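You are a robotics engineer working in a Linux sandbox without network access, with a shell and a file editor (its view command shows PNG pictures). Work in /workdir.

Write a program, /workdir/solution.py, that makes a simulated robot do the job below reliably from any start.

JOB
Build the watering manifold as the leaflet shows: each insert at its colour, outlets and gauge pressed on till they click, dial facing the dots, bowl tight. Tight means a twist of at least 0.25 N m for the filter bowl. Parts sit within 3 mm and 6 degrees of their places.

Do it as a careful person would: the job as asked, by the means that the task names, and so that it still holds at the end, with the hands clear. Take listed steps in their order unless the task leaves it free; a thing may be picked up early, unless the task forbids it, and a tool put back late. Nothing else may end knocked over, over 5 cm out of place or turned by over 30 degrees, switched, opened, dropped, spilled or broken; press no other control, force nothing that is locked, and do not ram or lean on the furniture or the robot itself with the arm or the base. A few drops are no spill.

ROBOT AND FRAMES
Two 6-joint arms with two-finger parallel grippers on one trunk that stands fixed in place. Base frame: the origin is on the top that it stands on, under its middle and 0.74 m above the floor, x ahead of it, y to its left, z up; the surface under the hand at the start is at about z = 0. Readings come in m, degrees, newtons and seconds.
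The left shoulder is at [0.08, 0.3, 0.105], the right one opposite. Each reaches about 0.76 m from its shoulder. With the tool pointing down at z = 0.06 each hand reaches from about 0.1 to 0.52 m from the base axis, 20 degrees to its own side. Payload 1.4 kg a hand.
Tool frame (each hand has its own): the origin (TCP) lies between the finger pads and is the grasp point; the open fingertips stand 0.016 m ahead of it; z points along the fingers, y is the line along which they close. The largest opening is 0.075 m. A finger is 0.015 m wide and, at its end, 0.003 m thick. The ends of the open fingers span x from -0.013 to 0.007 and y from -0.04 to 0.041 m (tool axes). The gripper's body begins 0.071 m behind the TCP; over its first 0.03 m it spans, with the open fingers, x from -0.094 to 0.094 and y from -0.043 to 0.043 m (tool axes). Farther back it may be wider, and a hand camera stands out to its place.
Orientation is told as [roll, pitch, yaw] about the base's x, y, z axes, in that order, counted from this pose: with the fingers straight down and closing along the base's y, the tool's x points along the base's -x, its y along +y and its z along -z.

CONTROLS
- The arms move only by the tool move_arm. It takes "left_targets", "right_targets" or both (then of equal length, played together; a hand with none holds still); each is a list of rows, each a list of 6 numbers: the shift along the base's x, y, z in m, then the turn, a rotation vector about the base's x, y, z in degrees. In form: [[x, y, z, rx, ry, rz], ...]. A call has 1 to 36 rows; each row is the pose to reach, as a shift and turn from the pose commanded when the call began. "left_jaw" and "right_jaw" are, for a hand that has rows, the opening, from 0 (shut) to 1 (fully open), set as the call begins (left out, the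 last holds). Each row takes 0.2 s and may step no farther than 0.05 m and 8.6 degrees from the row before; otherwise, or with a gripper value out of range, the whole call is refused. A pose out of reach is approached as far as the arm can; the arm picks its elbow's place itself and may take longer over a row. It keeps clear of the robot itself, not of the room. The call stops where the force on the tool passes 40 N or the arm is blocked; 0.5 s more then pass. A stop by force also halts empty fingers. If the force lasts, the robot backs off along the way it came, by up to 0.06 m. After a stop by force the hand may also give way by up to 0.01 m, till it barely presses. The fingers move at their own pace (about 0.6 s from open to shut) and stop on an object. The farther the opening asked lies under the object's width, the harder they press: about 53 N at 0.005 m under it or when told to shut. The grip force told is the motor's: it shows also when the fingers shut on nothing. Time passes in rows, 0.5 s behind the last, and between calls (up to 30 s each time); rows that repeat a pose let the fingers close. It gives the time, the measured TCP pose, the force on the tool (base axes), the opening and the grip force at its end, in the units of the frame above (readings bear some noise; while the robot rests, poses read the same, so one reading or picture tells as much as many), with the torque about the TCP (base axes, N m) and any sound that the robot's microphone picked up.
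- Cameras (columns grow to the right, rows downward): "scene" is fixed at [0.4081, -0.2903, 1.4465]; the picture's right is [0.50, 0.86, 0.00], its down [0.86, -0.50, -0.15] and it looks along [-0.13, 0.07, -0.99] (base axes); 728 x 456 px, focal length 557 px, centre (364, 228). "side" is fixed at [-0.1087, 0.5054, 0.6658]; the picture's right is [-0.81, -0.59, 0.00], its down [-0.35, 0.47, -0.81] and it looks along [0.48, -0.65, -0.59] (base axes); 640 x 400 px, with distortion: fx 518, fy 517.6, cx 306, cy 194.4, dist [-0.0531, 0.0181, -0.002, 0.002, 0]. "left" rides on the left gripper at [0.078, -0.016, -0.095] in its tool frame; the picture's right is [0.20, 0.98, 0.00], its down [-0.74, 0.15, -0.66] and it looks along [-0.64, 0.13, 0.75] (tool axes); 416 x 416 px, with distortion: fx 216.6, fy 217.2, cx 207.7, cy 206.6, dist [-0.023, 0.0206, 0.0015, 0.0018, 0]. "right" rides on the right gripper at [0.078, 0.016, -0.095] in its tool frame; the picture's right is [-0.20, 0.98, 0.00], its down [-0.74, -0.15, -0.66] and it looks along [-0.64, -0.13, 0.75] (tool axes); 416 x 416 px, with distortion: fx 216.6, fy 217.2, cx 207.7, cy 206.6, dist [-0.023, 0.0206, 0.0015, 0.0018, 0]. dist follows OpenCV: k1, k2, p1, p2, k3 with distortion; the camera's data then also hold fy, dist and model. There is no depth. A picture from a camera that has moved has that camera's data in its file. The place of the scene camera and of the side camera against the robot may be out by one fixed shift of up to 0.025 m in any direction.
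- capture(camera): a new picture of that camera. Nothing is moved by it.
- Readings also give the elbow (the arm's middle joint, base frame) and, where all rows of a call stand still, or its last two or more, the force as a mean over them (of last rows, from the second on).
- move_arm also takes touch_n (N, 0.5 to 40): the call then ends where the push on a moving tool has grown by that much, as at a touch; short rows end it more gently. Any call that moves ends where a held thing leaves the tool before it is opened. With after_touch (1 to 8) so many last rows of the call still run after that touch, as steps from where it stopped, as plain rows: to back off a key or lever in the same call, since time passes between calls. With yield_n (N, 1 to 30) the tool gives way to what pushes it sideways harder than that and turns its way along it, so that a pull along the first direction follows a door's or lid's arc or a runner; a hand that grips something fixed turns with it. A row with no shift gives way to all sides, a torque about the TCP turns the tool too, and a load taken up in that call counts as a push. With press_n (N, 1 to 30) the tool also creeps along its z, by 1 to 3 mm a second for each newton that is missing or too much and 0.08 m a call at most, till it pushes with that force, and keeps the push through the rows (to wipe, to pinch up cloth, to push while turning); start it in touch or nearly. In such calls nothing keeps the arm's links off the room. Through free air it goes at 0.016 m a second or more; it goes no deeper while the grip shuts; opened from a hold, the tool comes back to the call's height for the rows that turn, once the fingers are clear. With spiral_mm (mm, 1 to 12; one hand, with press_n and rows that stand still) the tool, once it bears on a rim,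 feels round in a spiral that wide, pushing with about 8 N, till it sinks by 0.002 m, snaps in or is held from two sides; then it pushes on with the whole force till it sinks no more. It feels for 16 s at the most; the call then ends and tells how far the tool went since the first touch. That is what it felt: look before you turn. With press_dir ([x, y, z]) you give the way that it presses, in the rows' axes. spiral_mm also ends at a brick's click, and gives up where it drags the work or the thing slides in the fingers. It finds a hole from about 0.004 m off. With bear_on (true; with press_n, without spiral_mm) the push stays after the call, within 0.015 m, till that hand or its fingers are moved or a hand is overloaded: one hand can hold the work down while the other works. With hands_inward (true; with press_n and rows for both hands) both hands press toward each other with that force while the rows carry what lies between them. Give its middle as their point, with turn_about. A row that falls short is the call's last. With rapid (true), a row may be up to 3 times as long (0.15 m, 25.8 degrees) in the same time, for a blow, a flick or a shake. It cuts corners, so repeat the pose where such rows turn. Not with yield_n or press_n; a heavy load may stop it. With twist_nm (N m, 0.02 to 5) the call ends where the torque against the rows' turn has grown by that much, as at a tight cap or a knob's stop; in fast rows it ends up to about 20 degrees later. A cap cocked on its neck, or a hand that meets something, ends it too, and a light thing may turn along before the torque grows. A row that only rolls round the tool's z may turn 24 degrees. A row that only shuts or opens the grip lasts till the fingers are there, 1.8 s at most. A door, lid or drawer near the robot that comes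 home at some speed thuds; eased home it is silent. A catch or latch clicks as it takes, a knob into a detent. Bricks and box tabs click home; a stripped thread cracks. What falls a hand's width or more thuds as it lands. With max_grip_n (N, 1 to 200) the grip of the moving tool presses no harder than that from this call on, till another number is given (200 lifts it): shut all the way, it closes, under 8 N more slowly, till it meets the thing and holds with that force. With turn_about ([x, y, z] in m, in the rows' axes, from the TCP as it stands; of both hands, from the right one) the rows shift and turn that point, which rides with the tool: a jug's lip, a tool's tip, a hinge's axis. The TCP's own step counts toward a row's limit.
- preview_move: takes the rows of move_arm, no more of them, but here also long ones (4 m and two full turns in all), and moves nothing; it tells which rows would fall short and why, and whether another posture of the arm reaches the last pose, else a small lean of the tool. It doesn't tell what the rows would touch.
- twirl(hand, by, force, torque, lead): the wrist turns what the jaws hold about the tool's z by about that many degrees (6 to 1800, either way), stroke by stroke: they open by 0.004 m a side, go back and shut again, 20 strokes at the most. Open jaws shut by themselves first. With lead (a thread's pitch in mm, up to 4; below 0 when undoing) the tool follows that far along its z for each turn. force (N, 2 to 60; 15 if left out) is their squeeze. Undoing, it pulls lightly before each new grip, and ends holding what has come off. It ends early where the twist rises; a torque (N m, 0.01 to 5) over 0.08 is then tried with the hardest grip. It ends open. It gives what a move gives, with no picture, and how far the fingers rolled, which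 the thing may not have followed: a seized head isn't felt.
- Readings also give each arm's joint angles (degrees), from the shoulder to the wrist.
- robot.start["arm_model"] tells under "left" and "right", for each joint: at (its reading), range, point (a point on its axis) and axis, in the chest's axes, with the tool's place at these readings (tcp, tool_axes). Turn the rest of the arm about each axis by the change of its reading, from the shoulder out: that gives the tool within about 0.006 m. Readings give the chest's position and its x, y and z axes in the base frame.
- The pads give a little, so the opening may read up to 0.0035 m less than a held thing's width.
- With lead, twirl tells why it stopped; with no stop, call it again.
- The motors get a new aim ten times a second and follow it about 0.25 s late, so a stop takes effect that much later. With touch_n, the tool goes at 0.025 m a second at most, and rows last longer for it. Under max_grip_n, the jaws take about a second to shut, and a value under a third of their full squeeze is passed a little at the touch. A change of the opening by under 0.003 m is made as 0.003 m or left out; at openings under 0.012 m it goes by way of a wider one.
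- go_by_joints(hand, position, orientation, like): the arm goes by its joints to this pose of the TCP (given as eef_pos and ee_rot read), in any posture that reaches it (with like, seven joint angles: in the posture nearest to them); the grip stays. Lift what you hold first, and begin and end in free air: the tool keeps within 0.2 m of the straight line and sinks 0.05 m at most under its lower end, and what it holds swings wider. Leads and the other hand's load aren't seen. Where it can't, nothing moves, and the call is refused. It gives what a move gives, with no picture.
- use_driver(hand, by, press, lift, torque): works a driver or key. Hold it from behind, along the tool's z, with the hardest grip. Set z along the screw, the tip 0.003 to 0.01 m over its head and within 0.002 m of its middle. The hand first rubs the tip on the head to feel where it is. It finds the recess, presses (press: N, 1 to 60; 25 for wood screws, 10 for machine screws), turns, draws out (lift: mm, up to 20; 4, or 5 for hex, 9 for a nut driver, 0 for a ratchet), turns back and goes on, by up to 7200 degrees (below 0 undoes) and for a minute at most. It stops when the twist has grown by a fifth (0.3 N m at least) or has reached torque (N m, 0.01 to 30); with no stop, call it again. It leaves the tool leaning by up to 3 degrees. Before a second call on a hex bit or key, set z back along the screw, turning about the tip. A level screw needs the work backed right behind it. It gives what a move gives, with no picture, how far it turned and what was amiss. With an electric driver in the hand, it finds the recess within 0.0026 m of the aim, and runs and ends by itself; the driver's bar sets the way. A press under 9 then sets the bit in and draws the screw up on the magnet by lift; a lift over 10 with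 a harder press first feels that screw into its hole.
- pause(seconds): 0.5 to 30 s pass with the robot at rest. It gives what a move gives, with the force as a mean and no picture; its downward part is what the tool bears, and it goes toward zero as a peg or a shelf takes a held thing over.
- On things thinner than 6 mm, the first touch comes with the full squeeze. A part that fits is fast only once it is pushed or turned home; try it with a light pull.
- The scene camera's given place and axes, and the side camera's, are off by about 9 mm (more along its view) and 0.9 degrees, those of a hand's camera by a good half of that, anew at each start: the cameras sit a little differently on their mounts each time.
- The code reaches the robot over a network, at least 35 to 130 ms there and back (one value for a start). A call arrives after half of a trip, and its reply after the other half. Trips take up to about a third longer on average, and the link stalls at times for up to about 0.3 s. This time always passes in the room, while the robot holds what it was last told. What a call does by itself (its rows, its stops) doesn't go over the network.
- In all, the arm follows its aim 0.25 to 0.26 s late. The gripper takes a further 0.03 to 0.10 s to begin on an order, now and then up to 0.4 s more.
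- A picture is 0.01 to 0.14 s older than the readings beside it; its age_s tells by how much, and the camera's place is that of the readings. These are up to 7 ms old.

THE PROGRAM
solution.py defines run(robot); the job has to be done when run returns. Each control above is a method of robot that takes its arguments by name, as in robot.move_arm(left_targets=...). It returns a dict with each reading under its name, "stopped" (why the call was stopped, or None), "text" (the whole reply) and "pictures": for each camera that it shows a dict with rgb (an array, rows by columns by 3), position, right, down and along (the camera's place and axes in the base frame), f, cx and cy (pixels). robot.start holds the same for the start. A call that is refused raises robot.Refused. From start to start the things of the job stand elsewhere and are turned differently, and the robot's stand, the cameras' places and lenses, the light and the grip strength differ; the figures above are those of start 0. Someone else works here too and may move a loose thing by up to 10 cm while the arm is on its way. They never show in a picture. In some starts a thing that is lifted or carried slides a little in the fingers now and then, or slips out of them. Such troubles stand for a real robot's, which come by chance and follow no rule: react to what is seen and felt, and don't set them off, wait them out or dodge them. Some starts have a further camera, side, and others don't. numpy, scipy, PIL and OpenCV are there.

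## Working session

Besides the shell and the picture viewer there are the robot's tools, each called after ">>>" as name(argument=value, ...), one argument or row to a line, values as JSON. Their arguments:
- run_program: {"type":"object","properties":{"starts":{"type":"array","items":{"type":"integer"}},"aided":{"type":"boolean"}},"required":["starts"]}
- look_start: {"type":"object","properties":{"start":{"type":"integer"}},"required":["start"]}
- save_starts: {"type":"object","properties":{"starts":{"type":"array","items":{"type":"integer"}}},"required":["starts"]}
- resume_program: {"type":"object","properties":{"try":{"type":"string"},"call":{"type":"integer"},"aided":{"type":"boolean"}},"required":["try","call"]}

Start 0 reads:
t: 0.0
left_eef_pos: [0.3933, 0.2955, 0.1328]
left_ee_rot: [-0.5, 1.1, 0.1]
left_contact_force: [0.0, -0.7, 0.0]
left_ft_torque: [-0.05, 0.02, 0.0]
left_opening: 0.0749
left_grasp_force: 0.1
left_joint angles: [0.5, 25.0, 0.0, 72.4, 83.8, 89.5, 0.6]
left_elbow: [0.191, 0.299, 0.344]
right_eef_pos: [0.395, -0.2958, 0.1303]
right_ee_rot: [0.3, 0.7, -0.1]
right_contact_force: [0.3, 0.6, 0.5]
right_ft_torque: [-0.04, 0.0, 0.02]
right_opening: 0.0749
right_grasp_force: 0.1
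right_joint angles: [0.5, 24.9, 0.0, 73.1, 82.8, 89.7, 0.6]
right_elbow: [0.191, -0.299, 0.345]
chest position: [0.0001, 0.0001, 0.1051]
chest axes: [[1.0, 0.0, 0.0], [0.0, 1.0, 0.0], [0.0, 0.0, 1.0]]
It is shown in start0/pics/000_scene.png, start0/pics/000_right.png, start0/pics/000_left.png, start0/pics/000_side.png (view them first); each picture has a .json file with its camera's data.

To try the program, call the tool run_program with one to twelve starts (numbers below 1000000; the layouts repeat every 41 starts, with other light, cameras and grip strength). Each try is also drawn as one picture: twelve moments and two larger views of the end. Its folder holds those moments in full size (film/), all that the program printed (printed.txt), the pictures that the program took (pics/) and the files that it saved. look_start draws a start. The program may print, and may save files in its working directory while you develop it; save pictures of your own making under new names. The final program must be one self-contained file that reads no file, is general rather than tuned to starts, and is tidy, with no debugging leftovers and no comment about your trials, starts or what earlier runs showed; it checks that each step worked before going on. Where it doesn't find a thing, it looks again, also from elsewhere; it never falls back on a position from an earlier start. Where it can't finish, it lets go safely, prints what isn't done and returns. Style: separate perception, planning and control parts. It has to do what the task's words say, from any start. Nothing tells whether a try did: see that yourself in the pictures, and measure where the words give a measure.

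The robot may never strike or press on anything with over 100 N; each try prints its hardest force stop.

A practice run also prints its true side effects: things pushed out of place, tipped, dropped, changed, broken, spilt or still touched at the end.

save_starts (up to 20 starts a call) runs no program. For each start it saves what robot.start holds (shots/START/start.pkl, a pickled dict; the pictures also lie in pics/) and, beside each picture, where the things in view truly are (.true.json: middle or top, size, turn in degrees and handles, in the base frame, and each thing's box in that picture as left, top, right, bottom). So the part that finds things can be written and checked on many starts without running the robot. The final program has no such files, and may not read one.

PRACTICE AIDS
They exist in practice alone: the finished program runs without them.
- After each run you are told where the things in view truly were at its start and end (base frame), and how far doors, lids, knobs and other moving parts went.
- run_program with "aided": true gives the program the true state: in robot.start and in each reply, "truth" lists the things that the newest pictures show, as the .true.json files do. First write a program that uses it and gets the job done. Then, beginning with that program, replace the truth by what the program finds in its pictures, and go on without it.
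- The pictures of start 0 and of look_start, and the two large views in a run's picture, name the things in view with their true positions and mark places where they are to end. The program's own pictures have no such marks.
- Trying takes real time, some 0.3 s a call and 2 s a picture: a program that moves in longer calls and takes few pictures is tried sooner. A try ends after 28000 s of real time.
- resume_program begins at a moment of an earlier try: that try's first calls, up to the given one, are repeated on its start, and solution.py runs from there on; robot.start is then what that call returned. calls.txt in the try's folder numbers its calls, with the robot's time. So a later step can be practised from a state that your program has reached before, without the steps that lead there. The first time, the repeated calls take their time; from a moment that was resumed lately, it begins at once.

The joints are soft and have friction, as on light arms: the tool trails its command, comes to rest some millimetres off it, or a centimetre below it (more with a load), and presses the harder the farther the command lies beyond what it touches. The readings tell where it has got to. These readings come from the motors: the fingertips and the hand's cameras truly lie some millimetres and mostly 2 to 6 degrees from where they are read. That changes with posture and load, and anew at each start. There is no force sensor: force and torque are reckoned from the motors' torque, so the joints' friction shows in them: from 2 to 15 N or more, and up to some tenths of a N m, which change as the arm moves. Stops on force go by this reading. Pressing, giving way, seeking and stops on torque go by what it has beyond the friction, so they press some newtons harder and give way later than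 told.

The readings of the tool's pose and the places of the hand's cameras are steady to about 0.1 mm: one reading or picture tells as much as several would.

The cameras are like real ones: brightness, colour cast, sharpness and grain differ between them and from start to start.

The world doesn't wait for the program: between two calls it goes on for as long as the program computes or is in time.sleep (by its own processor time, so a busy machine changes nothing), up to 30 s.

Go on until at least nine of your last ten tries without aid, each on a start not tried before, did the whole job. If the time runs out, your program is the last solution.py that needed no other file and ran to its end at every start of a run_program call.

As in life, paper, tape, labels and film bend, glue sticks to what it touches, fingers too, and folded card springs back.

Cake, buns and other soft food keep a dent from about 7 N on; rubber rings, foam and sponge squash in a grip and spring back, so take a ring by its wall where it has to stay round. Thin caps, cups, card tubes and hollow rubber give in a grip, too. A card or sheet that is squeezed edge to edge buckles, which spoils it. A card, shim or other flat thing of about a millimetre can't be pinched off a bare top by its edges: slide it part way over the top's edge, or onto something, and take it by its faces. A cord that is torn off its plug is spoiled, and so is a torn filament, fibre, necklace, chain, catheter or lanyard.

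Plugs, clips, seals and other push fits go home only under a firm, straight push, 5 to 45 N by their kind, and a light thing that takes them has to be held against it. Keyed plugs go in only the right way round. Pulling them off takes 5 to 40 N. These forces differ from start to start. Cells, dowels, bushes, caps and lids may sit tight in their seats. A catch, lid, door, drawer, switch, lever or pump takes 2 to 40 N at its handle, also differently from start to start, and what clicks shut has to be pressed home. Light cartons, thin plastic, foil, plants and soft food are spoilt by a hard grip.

```bash
cd /workdir; ls -laR . | head -60; cat start0/pics/*.json; nproc; free -g; python3 -c "import cv2, scipy, numpy, sys; print(cv2.__version__, scipy.__version__, numpy.__version__, sys.version)"; pip list 2>/dev/null
```

```text
.:
total 16
drwxr-xr-x  4 agent agent 4096 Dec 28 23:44 .
drwxr-xr-x 22 root  root  4096 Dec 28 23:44 ..
drwxr-xr-x  2 agent agent 4096 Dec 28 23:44 pics
drwxr-xr-x  3 agent agent 4096 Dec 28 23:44 start0

./pics:
total 8
drwxr-xr-x 2 agent agent 4096 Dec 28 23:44 .
drwxr-xr-x 4 agent agent 4096 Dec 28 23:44 ..

./start0:
total 12
drwxr-xr-x 3 agent agent 4096 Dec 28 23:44 .
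drwxr-xr-x 4 agent agent 4096 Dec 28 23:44 ..
drwxr-xr-x 2 agent agent 4096 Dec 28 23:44 pics

./start0/pics:
total 1320
drwxr-xr-x 2 agent agent   4096 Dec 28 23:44 .
drwxr-xr-x 3 agent agent   4096 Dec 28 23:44 ..
-rw-r--r-- 1 agent agent    276 Jan  1  1970 000_left.json
-rw-r--r-- 1 agent agent 181486 Jan  1  1970 000_left.png
-rw-r--r-- 1 agent agent    276 Jan  1  1970 000_right.json
-rw-r--r-- 1 agent agent 245996 Jan  1  1970 000_right.png
-rw-r--r-- 1 agent agent    197 Jan  1  1970 000_scene.json
-rw-r--r-- 1 agent agent 501815 Jan  1  1970 000_scene.png
-rw-r--r-- 1 agent agent    277 Jan  1  1970 000_side.json
-rw-r--r-- 1 agent agent 387635 Jan  1  1970 000_side.png
{"position": [0.3163, 0.2807, 0.2299], "right": [-0.2046, 0.9788, -0.0039], "down": [0.7522, 0.1597, 0.6393], "along": [0.6265, 0.1278, -0.7689], "f": 216.6, "cx": 207.7, "cy": 206.6, "fy": 217.2, "dist": [-0.023, 0.0206, 0.0015, 0.0018, 0], "model": "radial", "age_s": 0.021}{"position": [0.3192, -0.2804, 0.2255], "right": [0.2049, 0.9788, 0.0018], "down": [0.7473, -0.1576, 0.6455], "along": [0.6321, -0.131, -0.7638], "f": 216.6, "cx": 207.7, "cy": 206.6, "fy": 217.2, "dist": [-0.023, 0.0206, 0.0015, 0.0018, 0], "model": "radial", "age_s": 0.043}{"position": [0.4081, -0.2903, 1.4465], "right": [0.5023, 0.8647, 0.0], "down": [0.8554, -0.4969, -0.146], "along": [-0.1263, 0.0734, -0.9893], "f": 556.7, "cx": 364.0, "cy": 228.0, "age_s": 0.045}{"position": [-0.1087, 0.5054, 0.6658], "right": [-0.8071, -0.5905, 0.0], "down": [-0.3457, 0.4725, -0.8107], "along": [0.4787, -0.6543, -0.5854], "f": 518.0, "cx": 306.0, "cy": 194.4, "fy": 517.6, "dist": [-0.0531, 0.0181, -0.002, 0.002, 0], "model": "radial", "age_s": 0.035}2
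               total        used        free      shared  buff/cache   available
Mem:               3           0           3           0           0           3
Swap:              0           0           0
4.12.0 1.16.1 2.3.5 3.13.15 (main, Aug  5 2026, 12:25:43) [GCC 15.3.0]
```

View /workdir/start0/pics/000_scene.png

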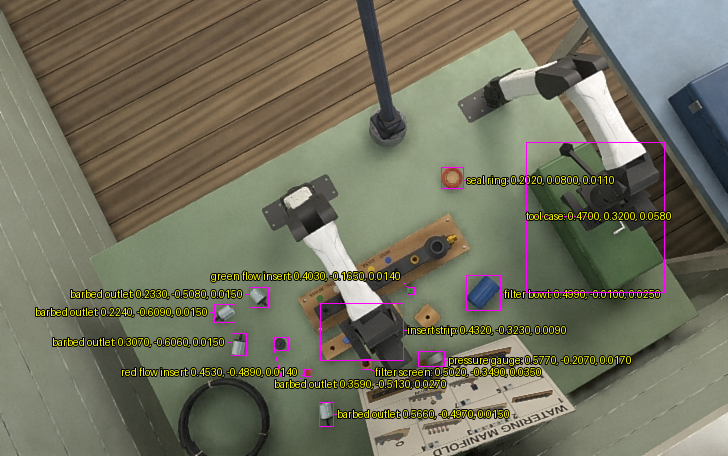

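View /workdir/start0/pics/000_right.png

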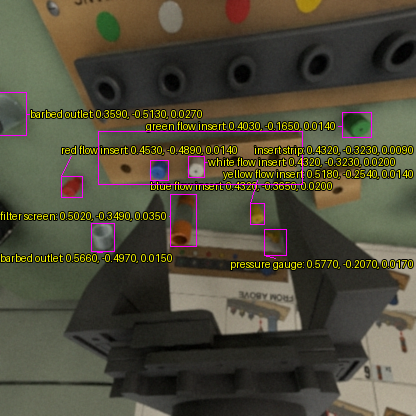

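View /workdir/start0/pics/000_left.png

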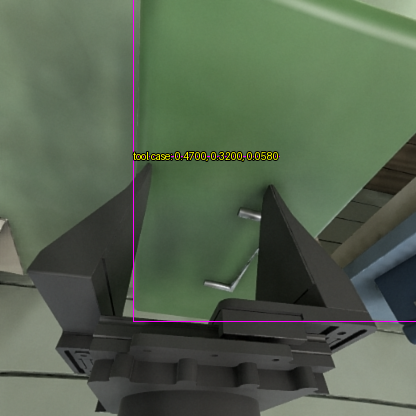

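View /workdir/start0/pics/000_side.png

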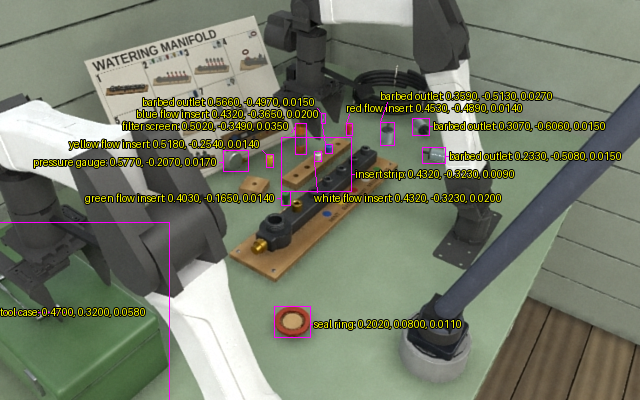

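>>> save_starts(
  starts=[0,1,2,3,4,5,6,7,8,9,10,11,12,13,14,15,16,17,18,19],
)

```text
shots/0: start.pkl, pics/000_scene.true.json, pics/000_right.true.json, pics/000_left.true.json, pics/000_side.true.json
shots/1: start.pkl, pics/000_scene.true.json, pics/000_right.true.json, pics/000_left.true.json, pics/000_side.true.json
shots/2: start.pkl, pics/000_scene.true.json, pics/000_right.true.json, pics/000_left.true.json, pics/000_side.true.json
shots/3: start.pkl, pics/000_scene.true.json, pics/000_right.true.json, pics/000_left.true.json, pics/000_side.true.json
shots/4: start.pkl, pics/000_scene.true.json, pics/000_right.true.json, pics/000_left.true.json, pics/000_side.true.json
shots/5: start.pkl, pics/000_scene.true.json, pics/000_right.true.json, pics/000_left.true.json, pics/000_side.true.json
shots/6: start.pkl, pics/000_scene.true.json, pics/000_right.true.json, pics/000_left.true.json, pics/000_side.true.json
shots/7: start.pkl, pics/000_scene.true.json, pics/000_right.true.json, pics/000_left.true.json, pics/000_side.true.json
shots/8: start.pkl, pics/000_scene.true.json, pics/000_right.true.json, pics/000_left.true.json, pics/000_side.true.json
shots/9: start.pkl, pics/000_scene.true.json, pics/000_right.true.json, pics/000_left.true.json, pics/000_side.true.json
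shots/10: start.pkl, pics/000_scene.true.json, pics/000_right.true.json, pics/000_left.true.json, pics/000_side.true.json
shots/11: start.pkl, pics/000_scene.true.json, pics/000_right.true.json, pics/000_left.true.json, pics/000_side.true.json
shots/12: start.pkl, pics/000_scene.true.json, pics/000_right.true.json, pics/000_left.true.json, pics/000_side.true.json
shots/13: start.pkl, pics/000_scene.true.json, pics/000_right.true.json, pics/000_left.true.json, pics/000_side.true.json
shots/14: start.pkl, pics/000_scene.true.json, pics/000_right.true.json, pics/000_left.true.json, pics/000_side.true.json
shots/15: start.pkl, pics/000_scene.true.json, pics/000_right.true.json, pics/000_left.true.json, pics/000_side.true.json
shots/16: start.pkl, pics/000_scene.true.json, pics/000_right.true.json, pics/000_left.true.json, pics/000_side.true.json
shots/17: start.pkl, pics/000_scene.true.json, pics/000_right.true.json, pics/000_left.true.json, pics/000_side.true.json
shots/18: start.pkl, pics/000_scene.true.json, pics/000_right.true.json, pics/000_left.true.json, pics/000_side.true.json
shots/19: start.pkl, pics/000_scene.true.json, pics/000_right.true.json, pics/000_left.true.json, pics/000_side.true.json
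```

>>> look_start(
  start=1,
)

```text
t: 0.0
left_eef_pos: [0.2916, 0.3736, 0.1281]
left_ee_rot: [-0.4, 0.2, 0.2]
left_contact_force: [-0.1, -0.1, -0.7]
left_ft_torque: [0.0, -0.02, 0.01]
left_opening: 0.0751
left_grasp_force: 0.1
left_joint angles: [-15.2, 3.2, 0.0, 100.7, 76.5, 89.6, -15.0]
left_elbow: [0.0929, 0.3092, 0.3692]
right_eef_pos: [0.1903, -0.6281, 0.1149]
right_ee_rot: [-0.6, 0.0, -0.2]
right_contact_force: [0.2, -0.1, -0.4]
right_ft_torque: [-0.01, -0.01, -0.01]
right_opening: 0.0751
right_grasp_force: 0.0
right_joint angles: [-61.9, 21.6, 0.0, 81.1, 76.8, 90.3, -61.7]
right_elbow: [0.1151, -0.4031, 0.3511]
chest position: [0.0, -0.0, 0.105]
chest axes: [[1.0, 0.0, 0.0], [0.0, 1.0, 0.0], [0.0, 0.0, 1.0]]
pictures: runs/002_start1/pics/000_scene.png, runs/002_start1/pics/000_right.png, runs/002_start1/pics/000_left.png, runs/002_start1/pics/000_side.png
```

```bash
cd /workdir; ls -R shots/0 runs; cat shots/0/pics/000_scene.true.json; echo; cat shots/0/pics/000_right.true.json; echo;  cat shots/0/pics/000_side.true.json; python3 -c "
import pickle
s=pickle.load(open('shots/0/start.pkl','rb'))
for k,v in s.items():
    if k=='pictures':
        for c,p in v.items(): print(c,{a:(b if a!='rgb' else b.shape) for a,b in p.items()})
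    else: print(k,':',v)
"
```

```text
runs:
002_start1

runs/002_start1:
pics

runs/002_start1/pics:
000_left.json
000_left.png
000_right.json
000_right.png
000_scene.json
000_scene.png
000_side.json
000_side.png

shots/0:
pics
start.pkl

shots/0/pics:
000_left.json
000_left.png
000_left.true.json
000_right.json
000_right.png
000_right.true.json
000_scene.json
000_scene.png
000_scene.true.json
000_side.json
000_side.png
000_side.true.json
{"time_s": 0.0, "things": [{"name": "blue flow insert", "centre": [0.432, -0.365, 0.02], "size": [0.017, 0.017, 0.028], "yaw": -90.0, "tilt": 0, "foot_top_z": [0.006, 0.034]}, {"name": "yellow flow insert", "centre": [0.518, -0.254, 0.014], "size": [0.017, 0.017, 0.028], "yaw": 13.0, "tilt": 0, "foot_top_z": [0.0, 0.028]}, {"name": "red flow insert", "centre": [0.453, -0.489, 0.014], "size": [0.017, 0.017, 0.028], "yaw": 77.0, "tilt": 0, "foot_top_z": [0.0, 0.028], "box": [304, 369, 311, 376]}, {"name": "white flow insert", "centre": [0.432, -0.323, 0.02], "size": [0.017, 0.017, 0.028], "yaw": -90.0, "tilt": 0, "foot_top_z": [0.006, 0.034]}, {"name": "green flow insert", "centre": [0.403, -0.165, 0.014], "size": [0.017, 0.017, 0.028], "yaw": 73.0, "tilt": 0, "foot_top_z": [0.0, 0.028], "box": [407, 287, 414, 294]}, {"name": "filter screen", "centre": [0.502, -0.349, 0.035], "size": [0.024, 0.024, 0.07], "yaw": 130.0, "tilt": 0, "foot_top_z": [0.0, 0.07], "box": [361, 359, 371, 369]}, {"name": "seal ring", "centre": [0.202, 0.08, 0.011], "size": [0.056, 0.056, 0.006], "yaw": -89.0, "tilt": 0, "foot_top_z": [0.008, 0.014], "box": [441, 167, 463, 188]}, {"name": "barbed outlet", "centre": [0.233, -0.508, 0.015], "size": [0.03, 0.03, 0.053], "yaw": -166.0, "tilt": 90, "foot_top_z": [0.0, 0.03], "box": [249, 287, 268, 307]}, {"name": "barbed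 outlet", "centre": [0.224, -0.609, 0.015], "size": [0.03, 0.03, 0.053], "yaw": 95.0, "tilt": 90, "foot_top_z": [0.0, 0.03], "box": [214, 304, 235, 322]}, {"name": "barbed outlet", "centre": [0.359, -0.513, 0.027], "size": [0.03, 0.03, 0.053], "yaw": -76.0, "tilt": 0, "foot_top_z": [0.0, 0.053], "box": [274, 337, 288, 350]}, {"name": "barbed outlet", "centre": [0.307, -0.606, 0.015], "size": [0.03, 0.03, 0.053], "yaw": -39.0, "tilt": 90, "foot_top_z": [0.0, 0.03], "box": [231, 333, 246, 355]}, {"name": "barbed outlet", "centre": [0.566, -0.497, 0.015], "size": [0.03, 0.03, 0.053], "yaw": 163.0, "tilt": 90, "foot_top_z": [0.0, 0.03], "box": [319, 402, 333, 426]}, {"name": "filter bowl", "centre": [0.499, -0.01, 0.025], "size": [0.051, 0.051, 0.077], "yaw": -72.0, "tilt": 91, "foot_top_z": [-0.001, 0.051], "box": [466, 275, 500, 310]}, {"name": "pressure gauge", "centre": [0.577, -0.207, 0.017], "size": [0.044, 0.02, 0.067], "yaw": 86.0, "tilt": 67, "foot_top_z": [-0.016, 0.051], "box": [418, 351, 444, 366]}, {"name": "tool case", "centre": [0.47, 0.32, 0.058], "size": [0.344, 0.154, 0.115], "yaw": 179.0, "tilt": 0, "foot_top_z": [0.0, 0.115], "box": [526, 142, 664, 292]}, {"name": "insert strip", "centre": [0.432, -0.323, 0.009], "size": [0.22, 0.04, 0.018], "yaw": -90.0, "tilt": 0, "foot_top_z": [0.0, 0.018], "box": [320, 303, 403, 360]}]}
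{"time_s": 0.0, "things": [{"name": "blue flow insert", "centre": [0.432, -0.365, 0.02], "size": [0.017, 0.017, 0.028], "yaw": -90.0, "tilt": 0, "foot_top_z": [0.006, 0.034], "box": [150, 160, 168, 180]}, {"name": "yellow flow insert", "centre": [0.518, -0.254, 0.014], "size": [0.017, 0.017, 0.028], "yaw": 13.0, "tilt": 0, "foot_top_z": [0.0, 0.028], "box": [250, 203, 264, 224]}, {"name": "red flow insert", "centre": [0.453, -0.489, 0.014], "size": [0.017, 0.017, 0.028], "yaw": 77.0, "tilt": 0, "foot_top_z": [0.0, 0.028], "box": [61, 176, 82, 197]}, {"name": "white flow insert", "centre": [0.432, -0.323, 0.02], "size": [0.017, 0.017, 0.028], "yaw": -90.0, "tilt": 0, "foot_top_z": [0.006, 0.034], "box": [188, 156, 204, 177]}, {"name": "green flow insert", "centre": [0.403, -0.165, 0.014], "size": [0.017, 0.017, 0.028], "yaw": 73.0, "tilt": 0, "foot_top_z": [0.0, 0.028], "box": [342, 112, 371, 137]}, {"name": "filter screen", "centre": [0.502, -0.349, 0.035], "size": [0.024, 0.024, 0.07], "yaw": 130.0, "tilt": 0, "foot_top_z": [0.0, 0.07], "box": [170, 194, 196, 246]}, {"name": "seal ring", "centre": [0.202, 0.08, 0.011], "size": [0.056, 0.056, 0.006], "yaw": -89.0, "tilt": 0, "foot_top_z": [0.008, 0.014]}, {"name": "barbed outlet", "centre": [0.233, -0.508, 0.015], "size": [0.03, 0.03, 0.053], "yaw": -166.0, "tilt": 90, "foot_top_z": [0.0, 0.03]}, {"name": "barbed outlet", "centre": [0.224, -0.609, 0.015], "size": [0.03, 0.03, 0.053], "yaw": 95.0, "tilt": 90, "foot_top_z": [0.0, 0.03]}, {"name": "barbed outlet", "centre": [0.359, -0.513, 0.027], "size": [0.03, 0.03, 0.053], "yaw": -76.0, "tilt": 0, "foot_top_z": [0.0, 0.053], "box": [-2, 92, 26, 135]}, {"name": "barbed outlet", "centre": [0.307, -0.606, 0.015], "size": [0.03, 0.03, 0.053], "yaw": -39.0, "tilt": 90, "foot_top_z":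 [0.0, 0.03]}, {"name": "barbed outlet", "centre": [0.566, -0.497, 0.015], "size": [0.03, 0.03, 0.053], "yaw": 163.0, "tilt": 90, "foot_top_z": [0.0, 0.03], "box": [91, 223, 114, 251]}, {"name": "filter bowl", "centre": [0.499, -0.01, 0.025], "size": [0.051, 0.051, 0.077], "yaw": -72.0, "tilt": 91, "foot_top_z": [-0.001, 0.051]}, {"name": "pressure gauge", "centre": [0.577, -0.207, 0.017], "size": [0.044, 0.02, 0.067], "yaw": 86.0, "tilt": 67, "foot_top_z": [-0.016, 0.051], "box": [264, 229, 286, 255]}, {"name": "tool case", "centre": [0.47, 0.32, 0.058], "size": [0.344, 0.154, 0.115], "yaw": 179.0, "tilt": 0, "foot_top_z": [0.0, 0.115]}, {"name": "insert strip", "centre": [0.432, -0.323, 0.009], "size": [0.22, 0.04, 0.018], "yaw": -90.0, "tilt": 0, "foot_top_z": [0.0, 0.018], "box": [98, 131, 302, 184]}]}
{"time_s": 0.0, "things": [{"name": "blue flow insert", "centre": [0.432, -0.365, 0.02], "size": [0.017, 0.017, 0.028], "yaw": -90.0, "tilt": 0, "foot_top_z": [0.006, 0.034], "box": [325, 144, 332, 153]}, {"name": "yellow flow insert", "centre": [0.518, -0.254, 0.014], "size": [0.017, 0.017, 0.028], "yaw": 13.0, "tilt": 0, "foot_top_z": [0.0, 0.028], "box": [266, 154, 273, 167]}, {"name": "red flow insert", "centre": [0.453, -0.489, 0.014], "size": [0.017, 0.017, 0.028], "yaw": 77.0, "tilt": 0, "foot_top_z": [0.0, 0.028], "box": [346, 123, 352, 135]}, {"name": "white flow insert", "centre": [0.432, -0.323, 0.02], "size": [0.017, 0.017, 0.028], "yaw": -90.0, "tilt": 0, "foot_top_z": [0.006, 0.034], "box": [314, 151, 321, 161]}, {"name": "green flow insert", "centre": [0.403, -0.165, 0.014], "size": [0.017, 0.017, 0.028], "yaw": 73.0, "tilt": 0, "foot_top_z": [0.0, 0.028], "box": [281, 191, 290, 205]}, {"name": "filter screen", "centre": [0.502, -0.349, 0.035], "size": [0.024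, 0.024, 0.07], "yaw": 130.0, "tilt": 0, "foot_top_z": [0.0, 0.07], "box": [295, 123, 306, 154]}, {"name": "seal ring", "centre": [0.202, 0.08, 0.011], "size": [0.056, 0.056, 0.006], "yaw": -89.0, "tilt": 0, "foot_top_z": [0.008, 0.014], "box": [274, 306, 310, 337]}, {"name": "barbed outlet", "centre": [0.233, -0.508, 0.015], "size": [0.03, 0.03, 0.053], "yaw": -166.0, "tilt": 90, "foot_top_z": [0.0, 0.03], "box": [422, 147, 445, 163]}, {"name": "barbed outlet", "centre": [0.224, -0.609, 0.015], "size": [0.03, 0.03, 0.053], "yaw": 95.0, "tilt": 90, "foot_top_z": [0.0, 0.03]}, {"name": "barbed outlet", "centre": [0.359, -0.513, 0.027], "size": [0.03, 0.03, 0.053], "yaw": -76.0, "tilt": 0, "foot_top_z": [0.0, 0.053], "box": [380, 122, 394, 145]}, {"name": "barbed outlet", "centre": [0.307, -0.606, 0.015], "size": [0.03, 0.03, 0.053], "yaw": -39.0, "tilt": 90, "foot_top_z": [0.0, 0.03], "box": [412, 118, 429, 135]}, {"name": "barbed outlet", "centre": [0.566, -0.497, 0.015], "size": [0.03, 0.03, 0.053], "yaw": 163.0, "tilt": 90, "foot_top_z": [0.0, 0.03], "box": [321, 113, 325, 123]}, {"name": "filter bowl", "centre": [0.499, -0.01, 0.025], "size": [0.051, 0.051, 0.077], "yaw": -72.0, "tilt": 91, "foot_top_z": [-0.001, 0.051]}, {"name": "pressure gauge", "centre": [0.577, -0.207, 0.017], "size": [0.044, 0.02, 0.067], "yaw": 86.0, "tilt": 67, "foot_top_z": [-0.016, 0.051], "box": [223, 150, 248, 171]}, {"name": "tool case", "centre": [0.47, 0.32, 0.058], "size": [0.344, 0.154, 0.115], "yaw": 179.0, "tilt": 0, "foot_top_z": [0.0, 0.115], "box": [-29, 222, 169, 404]}, {"name": "insert strip", "centre": [0.432, -0.323, 0.009], "size": [0.22, 0.04, 0.018], "yaw": -90.0, "tilt": 0, "foot_top_z": [0.0, 0.018], "box": [281, 137, 351, 191]}]}stopped : None
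text : t: 0.0
left_eef_pos: [0.3933, 0.2955, 0.1328]
left_ee_rot: [-0.5, 1.1, 0.1]
left_contact_force: [0.0, -0.7, 0.0]
left_ft_torque: [-0.05, 0.02, 0.0]
left_opening: 0.0749
left_grasp_force: 0.1
left_joint angles: [0.5, 25.0, 0.0, 72.4, 83.8, 89.5, 0.6]
left_elbow: [0.191, 0.299, 0.344]
right_eef_pos: [0.395, -0.2958, 0.1303]
right_ee_rot: [0.3, 0.7, -0.1]
right_contact_force: [0.3, 0.6, 0.5]
right_ft_torque: [-0.04, 0.0, 0.02]
right_opening: 0.0749
right_grasp_force: 0.1
right_joint angles: [0.5, 24.9, 0.0, 73.1, 82.8, 89.7, 0.6]
right_elbow: [0.191, -0.299, 0.345]
chest position: [0.0001, 0.0001, 0.1051]
chest axes: [[1.0, 0.0, 0.0], [0.0, 1.0, 0.0], [0.0, 0.0, 1.0]]
t : 0.0
left_eef_pos : [0.3933, 0.2955, 0.1328]
left_ee_rot : [-0.5, 1.1, 0.1]
left_contact_force : [0.0, -0.7, 0.0]
left_ft_torque : [-0.05, 0.02, 0.0]
left_opening : 0.0749
left_grasp_force : 0.1
left_joint angles : [0.5, 25.0, 0.0, 72.4, 83.8, 89.5, 0.6]
left_elbow : [0.191, 0.299, 0.344]
right_eef_pos : [0.395, -0.2958, 0.1303]
right_ee_rot : [0.3, 0.7, -0.1]
right_contact_force : [0.3, 0.6, 0.5]
right_ft_torque : [-0.04, 0.0, 0.02]
right_opening : 0.0749
right_grasp_force : 0.1
right_joint angles : [0.5, 24.9, 0.0, 73.1, 82.8, 89.7, 0.6]
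right_elbow : [0.191, -0.299, 0.345]
chest position : [0.0001, 0.0001, 0.1051]
chest axes : [[1.0, 0.0, 0.0], [0.0, 1.0, 0.0], [0.0, 0.0, 1.0]]
scene {'position': array([ 0.4081, -0.2903,  1.4465]), 'right': array([0.5023, 0.8647, 0.    ]), 'down': array([ 0.8554, -0.4969, -0.146 ]), 'along': array([-0.1263,  0.0734, -0.9893]), 'f': 556.7, 'cx': 364.0, 'cy': 228.0, 'age_s': 0.045, 'rgb': (456, 728, 3)}
right {'position': array([ 0.3192, -0.2804,  0.2255]), 'right': array([0.2049, 0.9788, 0.0018]), 'down': array([ 0.7473, -0.1576,  0.6455]), 'along': array([ 0.6321, -0.131 , -0.7638]), 'f': 216.6, 'cx': 207.7, 'cy': 206.6, 'fy': 217.2, 'dist': array([-0.023 ,  0.0206,  0.0015,  0.0018,  0.    ]), 'model': 'radial', 'age_s': 0.043, 'rgb': (416, 416, 3)}
left {'position': array([0.3163, 0.2807, 0.2299]), 'right': array([-0.2046,  0.9788, -0.0039]), 'down': array([0.7522, 0.1597, 0.6393]), 'along': array([ 0.6265,  0.1278, -0.7689]), 'f': 216.6, 'cx': 207.7, 'cy': 206.6, 'fy': 217.2, 'dist': array([-0.023 ,  0.0206,  0.0015,  0.0018,  0.    ]), 'model': 'radial', 'age_s': 0.021, 'rgb': (416, 416, 3)}
side {'position': array([-0.1087,  0.5054,  0.6658]), 'right': array([-0.8071, -0.5905,  0.    ]), 'down': array([-0.3457,  0.4725, -0.8107]), 'along': array([ 0.4787, -0.6543, -0.5854]), 'f': 518.0, 'cx': 306.0, 'cy': 194.4, 'fy': 517.6, 'dist': array([-0.0531,  0.0181, -0.002 ,  0.002 ,  0.    ]), 'model': 'radial', 'age_s': 0.035, 'rgb': (400, 640, 3)}
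arm_model : {'left': {'at': [0.49, 24.97, 0.0, 72.42, 83.75, 89.53, 0.56], 'range': [[-148.0, 173.0], [-88.0, 118.0], [0.0, 0.0], [2.0, 175.0], [-88.0, 88.0], [2.0, 178.0], [-118.0, 118.0]], 'point': [[0.06, 0.3, -0.0409], [0.08, 0.2998, 0.0], [0.08, 0.2998, 0.0], [0.1914, 0.2989, 0.2394], [0.4421, 0.2967, 0.2674], [0.4801, 0.2964, 0.1926], [0.4399, 0.2965, 0.1581]], 'axis': [[0.0, 0.0, -1.0], [0.0086, 1.0, 0.0], [0.0, 0.0, 0.0], [0.0086, 1.0, 0.0], [0.0086, 1.0, 0.0], [0.9998, -0.0086, -0.0199], [0.02, 0.008, 0.9998]], 'slides': [False, False, False, False, False, False, False], 'tcp': [0.3933, 0.2954, 0.028], 'tool_axes': [[-0.9998, -0.0013, 0.02], [-0.0014, 1.0, -0.0079], [-0.02, -0.008, -0.9998]]}, 'right': {'at': [0.49, 24.9, 0.0, 73.08, 82.77, 89.7, 0.63], 'range': [[-148.0, 173.0], [-88.0, 118.0], [0.0, 0.0], [2.0, 175.0], [-88.0, 88.0], [2.0, 178.0], [-118.0, 118.0]], 'point': [[0.06, -0.3, -0.0409], [0.08, -0.2998, 0.0], [0.08, -0.2998, 0.0], [0.1911, -0.2989, 0.2395], [0.4421, -0.2967, 0.2649], [0.4806, -0.2964, 0.1904], [0.4407, -0.2966, 0.1557]], 'axis': [[0.0, 0.0, 1.0], [-0.0085, 1.0, 0.0], [0.0, 0.0, 0.0], [-0.0085, 1.0, 0.0], [-0.0085, 1.0, 0.0], [-0.9999, -0.0085, 0.013], [-0.013, 0.005, -0.9999]], 'slides': [False, False, False, False, False, False, False], 'tcp': [0.395, -0.2958, 0.0252], 'tool_axes': [[-0.9999, 0.0024, 0.013], [0.0025, 1.0, 0.005], [-0.013, 0.005, -0.9999]]}}
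```

View /workdir/runs/002_start1/pics/000_scene.png

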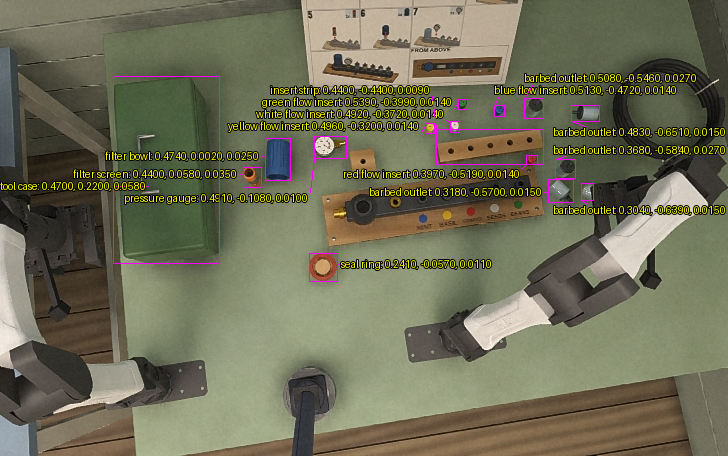

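View /workdir/runs/002_start1/pics/000_side.png

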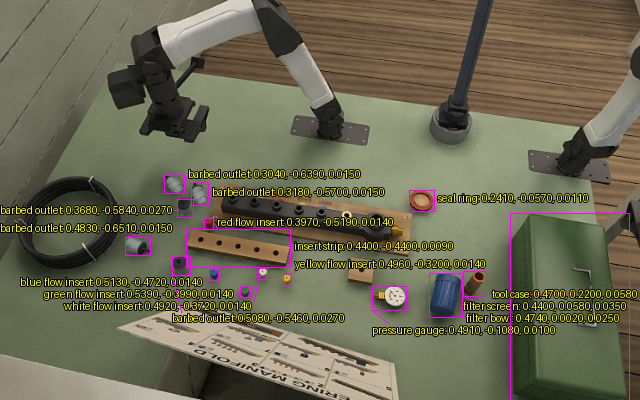

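```bash
cd /workdir; mkdir -p v; cat > mont.py <<'E'
import sys,cv2,numpy as np
def mont(files,out,cols,scale=1.0,labels=None):
    ims=[cv2.imread(f) if isinstance(f,str) else f for f in files]
    h=max(i.shape[0] for i in ims); w=max(i.shape[1] for i in ims)
    rows=(len(ims)+cols-1)//cols
    M=np.zeros((rows*h,cols*w,3),np.uint8)
    for k,i in enumerate(ims):
        M[k//cols*h:k//cols*h+i.shape[0],k%cols*w:k%cols*w+i.shape[1]]=i
    M=cv2.resize(M,None,fx=scale,fy=scale,interpolation=cv2.INTER_CUBIC if scale>1 else cv2.INTER_AREA)
    if labels:
        for k,l in enumerate(labels): cv2.putText(M,str(l),(int(k%cols*w*scale)+3,int(k//cols*h*scale)+14),0,0.5,(0,255,255),1)
    cv2.imwrite(out,M)
if __name__=='__main__':
    mont(sys.argv[4:],sys.argv[1],int(sys.argv[2]),float(sys.argv[3]),[f.split('/')[-1][:-4] if 'shots' not in f else f.split('/')[1] for f in sys.argv[4:]])
E
python3 mont.py v/a.png 3 0.9 shots/{0,1,2,3,4,5,6,7,8}/pics/000_scene.png; python3 mont.py v/b.png 3 0.9 shots/{9,10,11,12,13,14,15,16,17}/pics/000_scene.png; python3 mont.py v/c.png 3 1 $(ls shots/*/pics/000_side.png | head -9)
```

```text
(no output)
```

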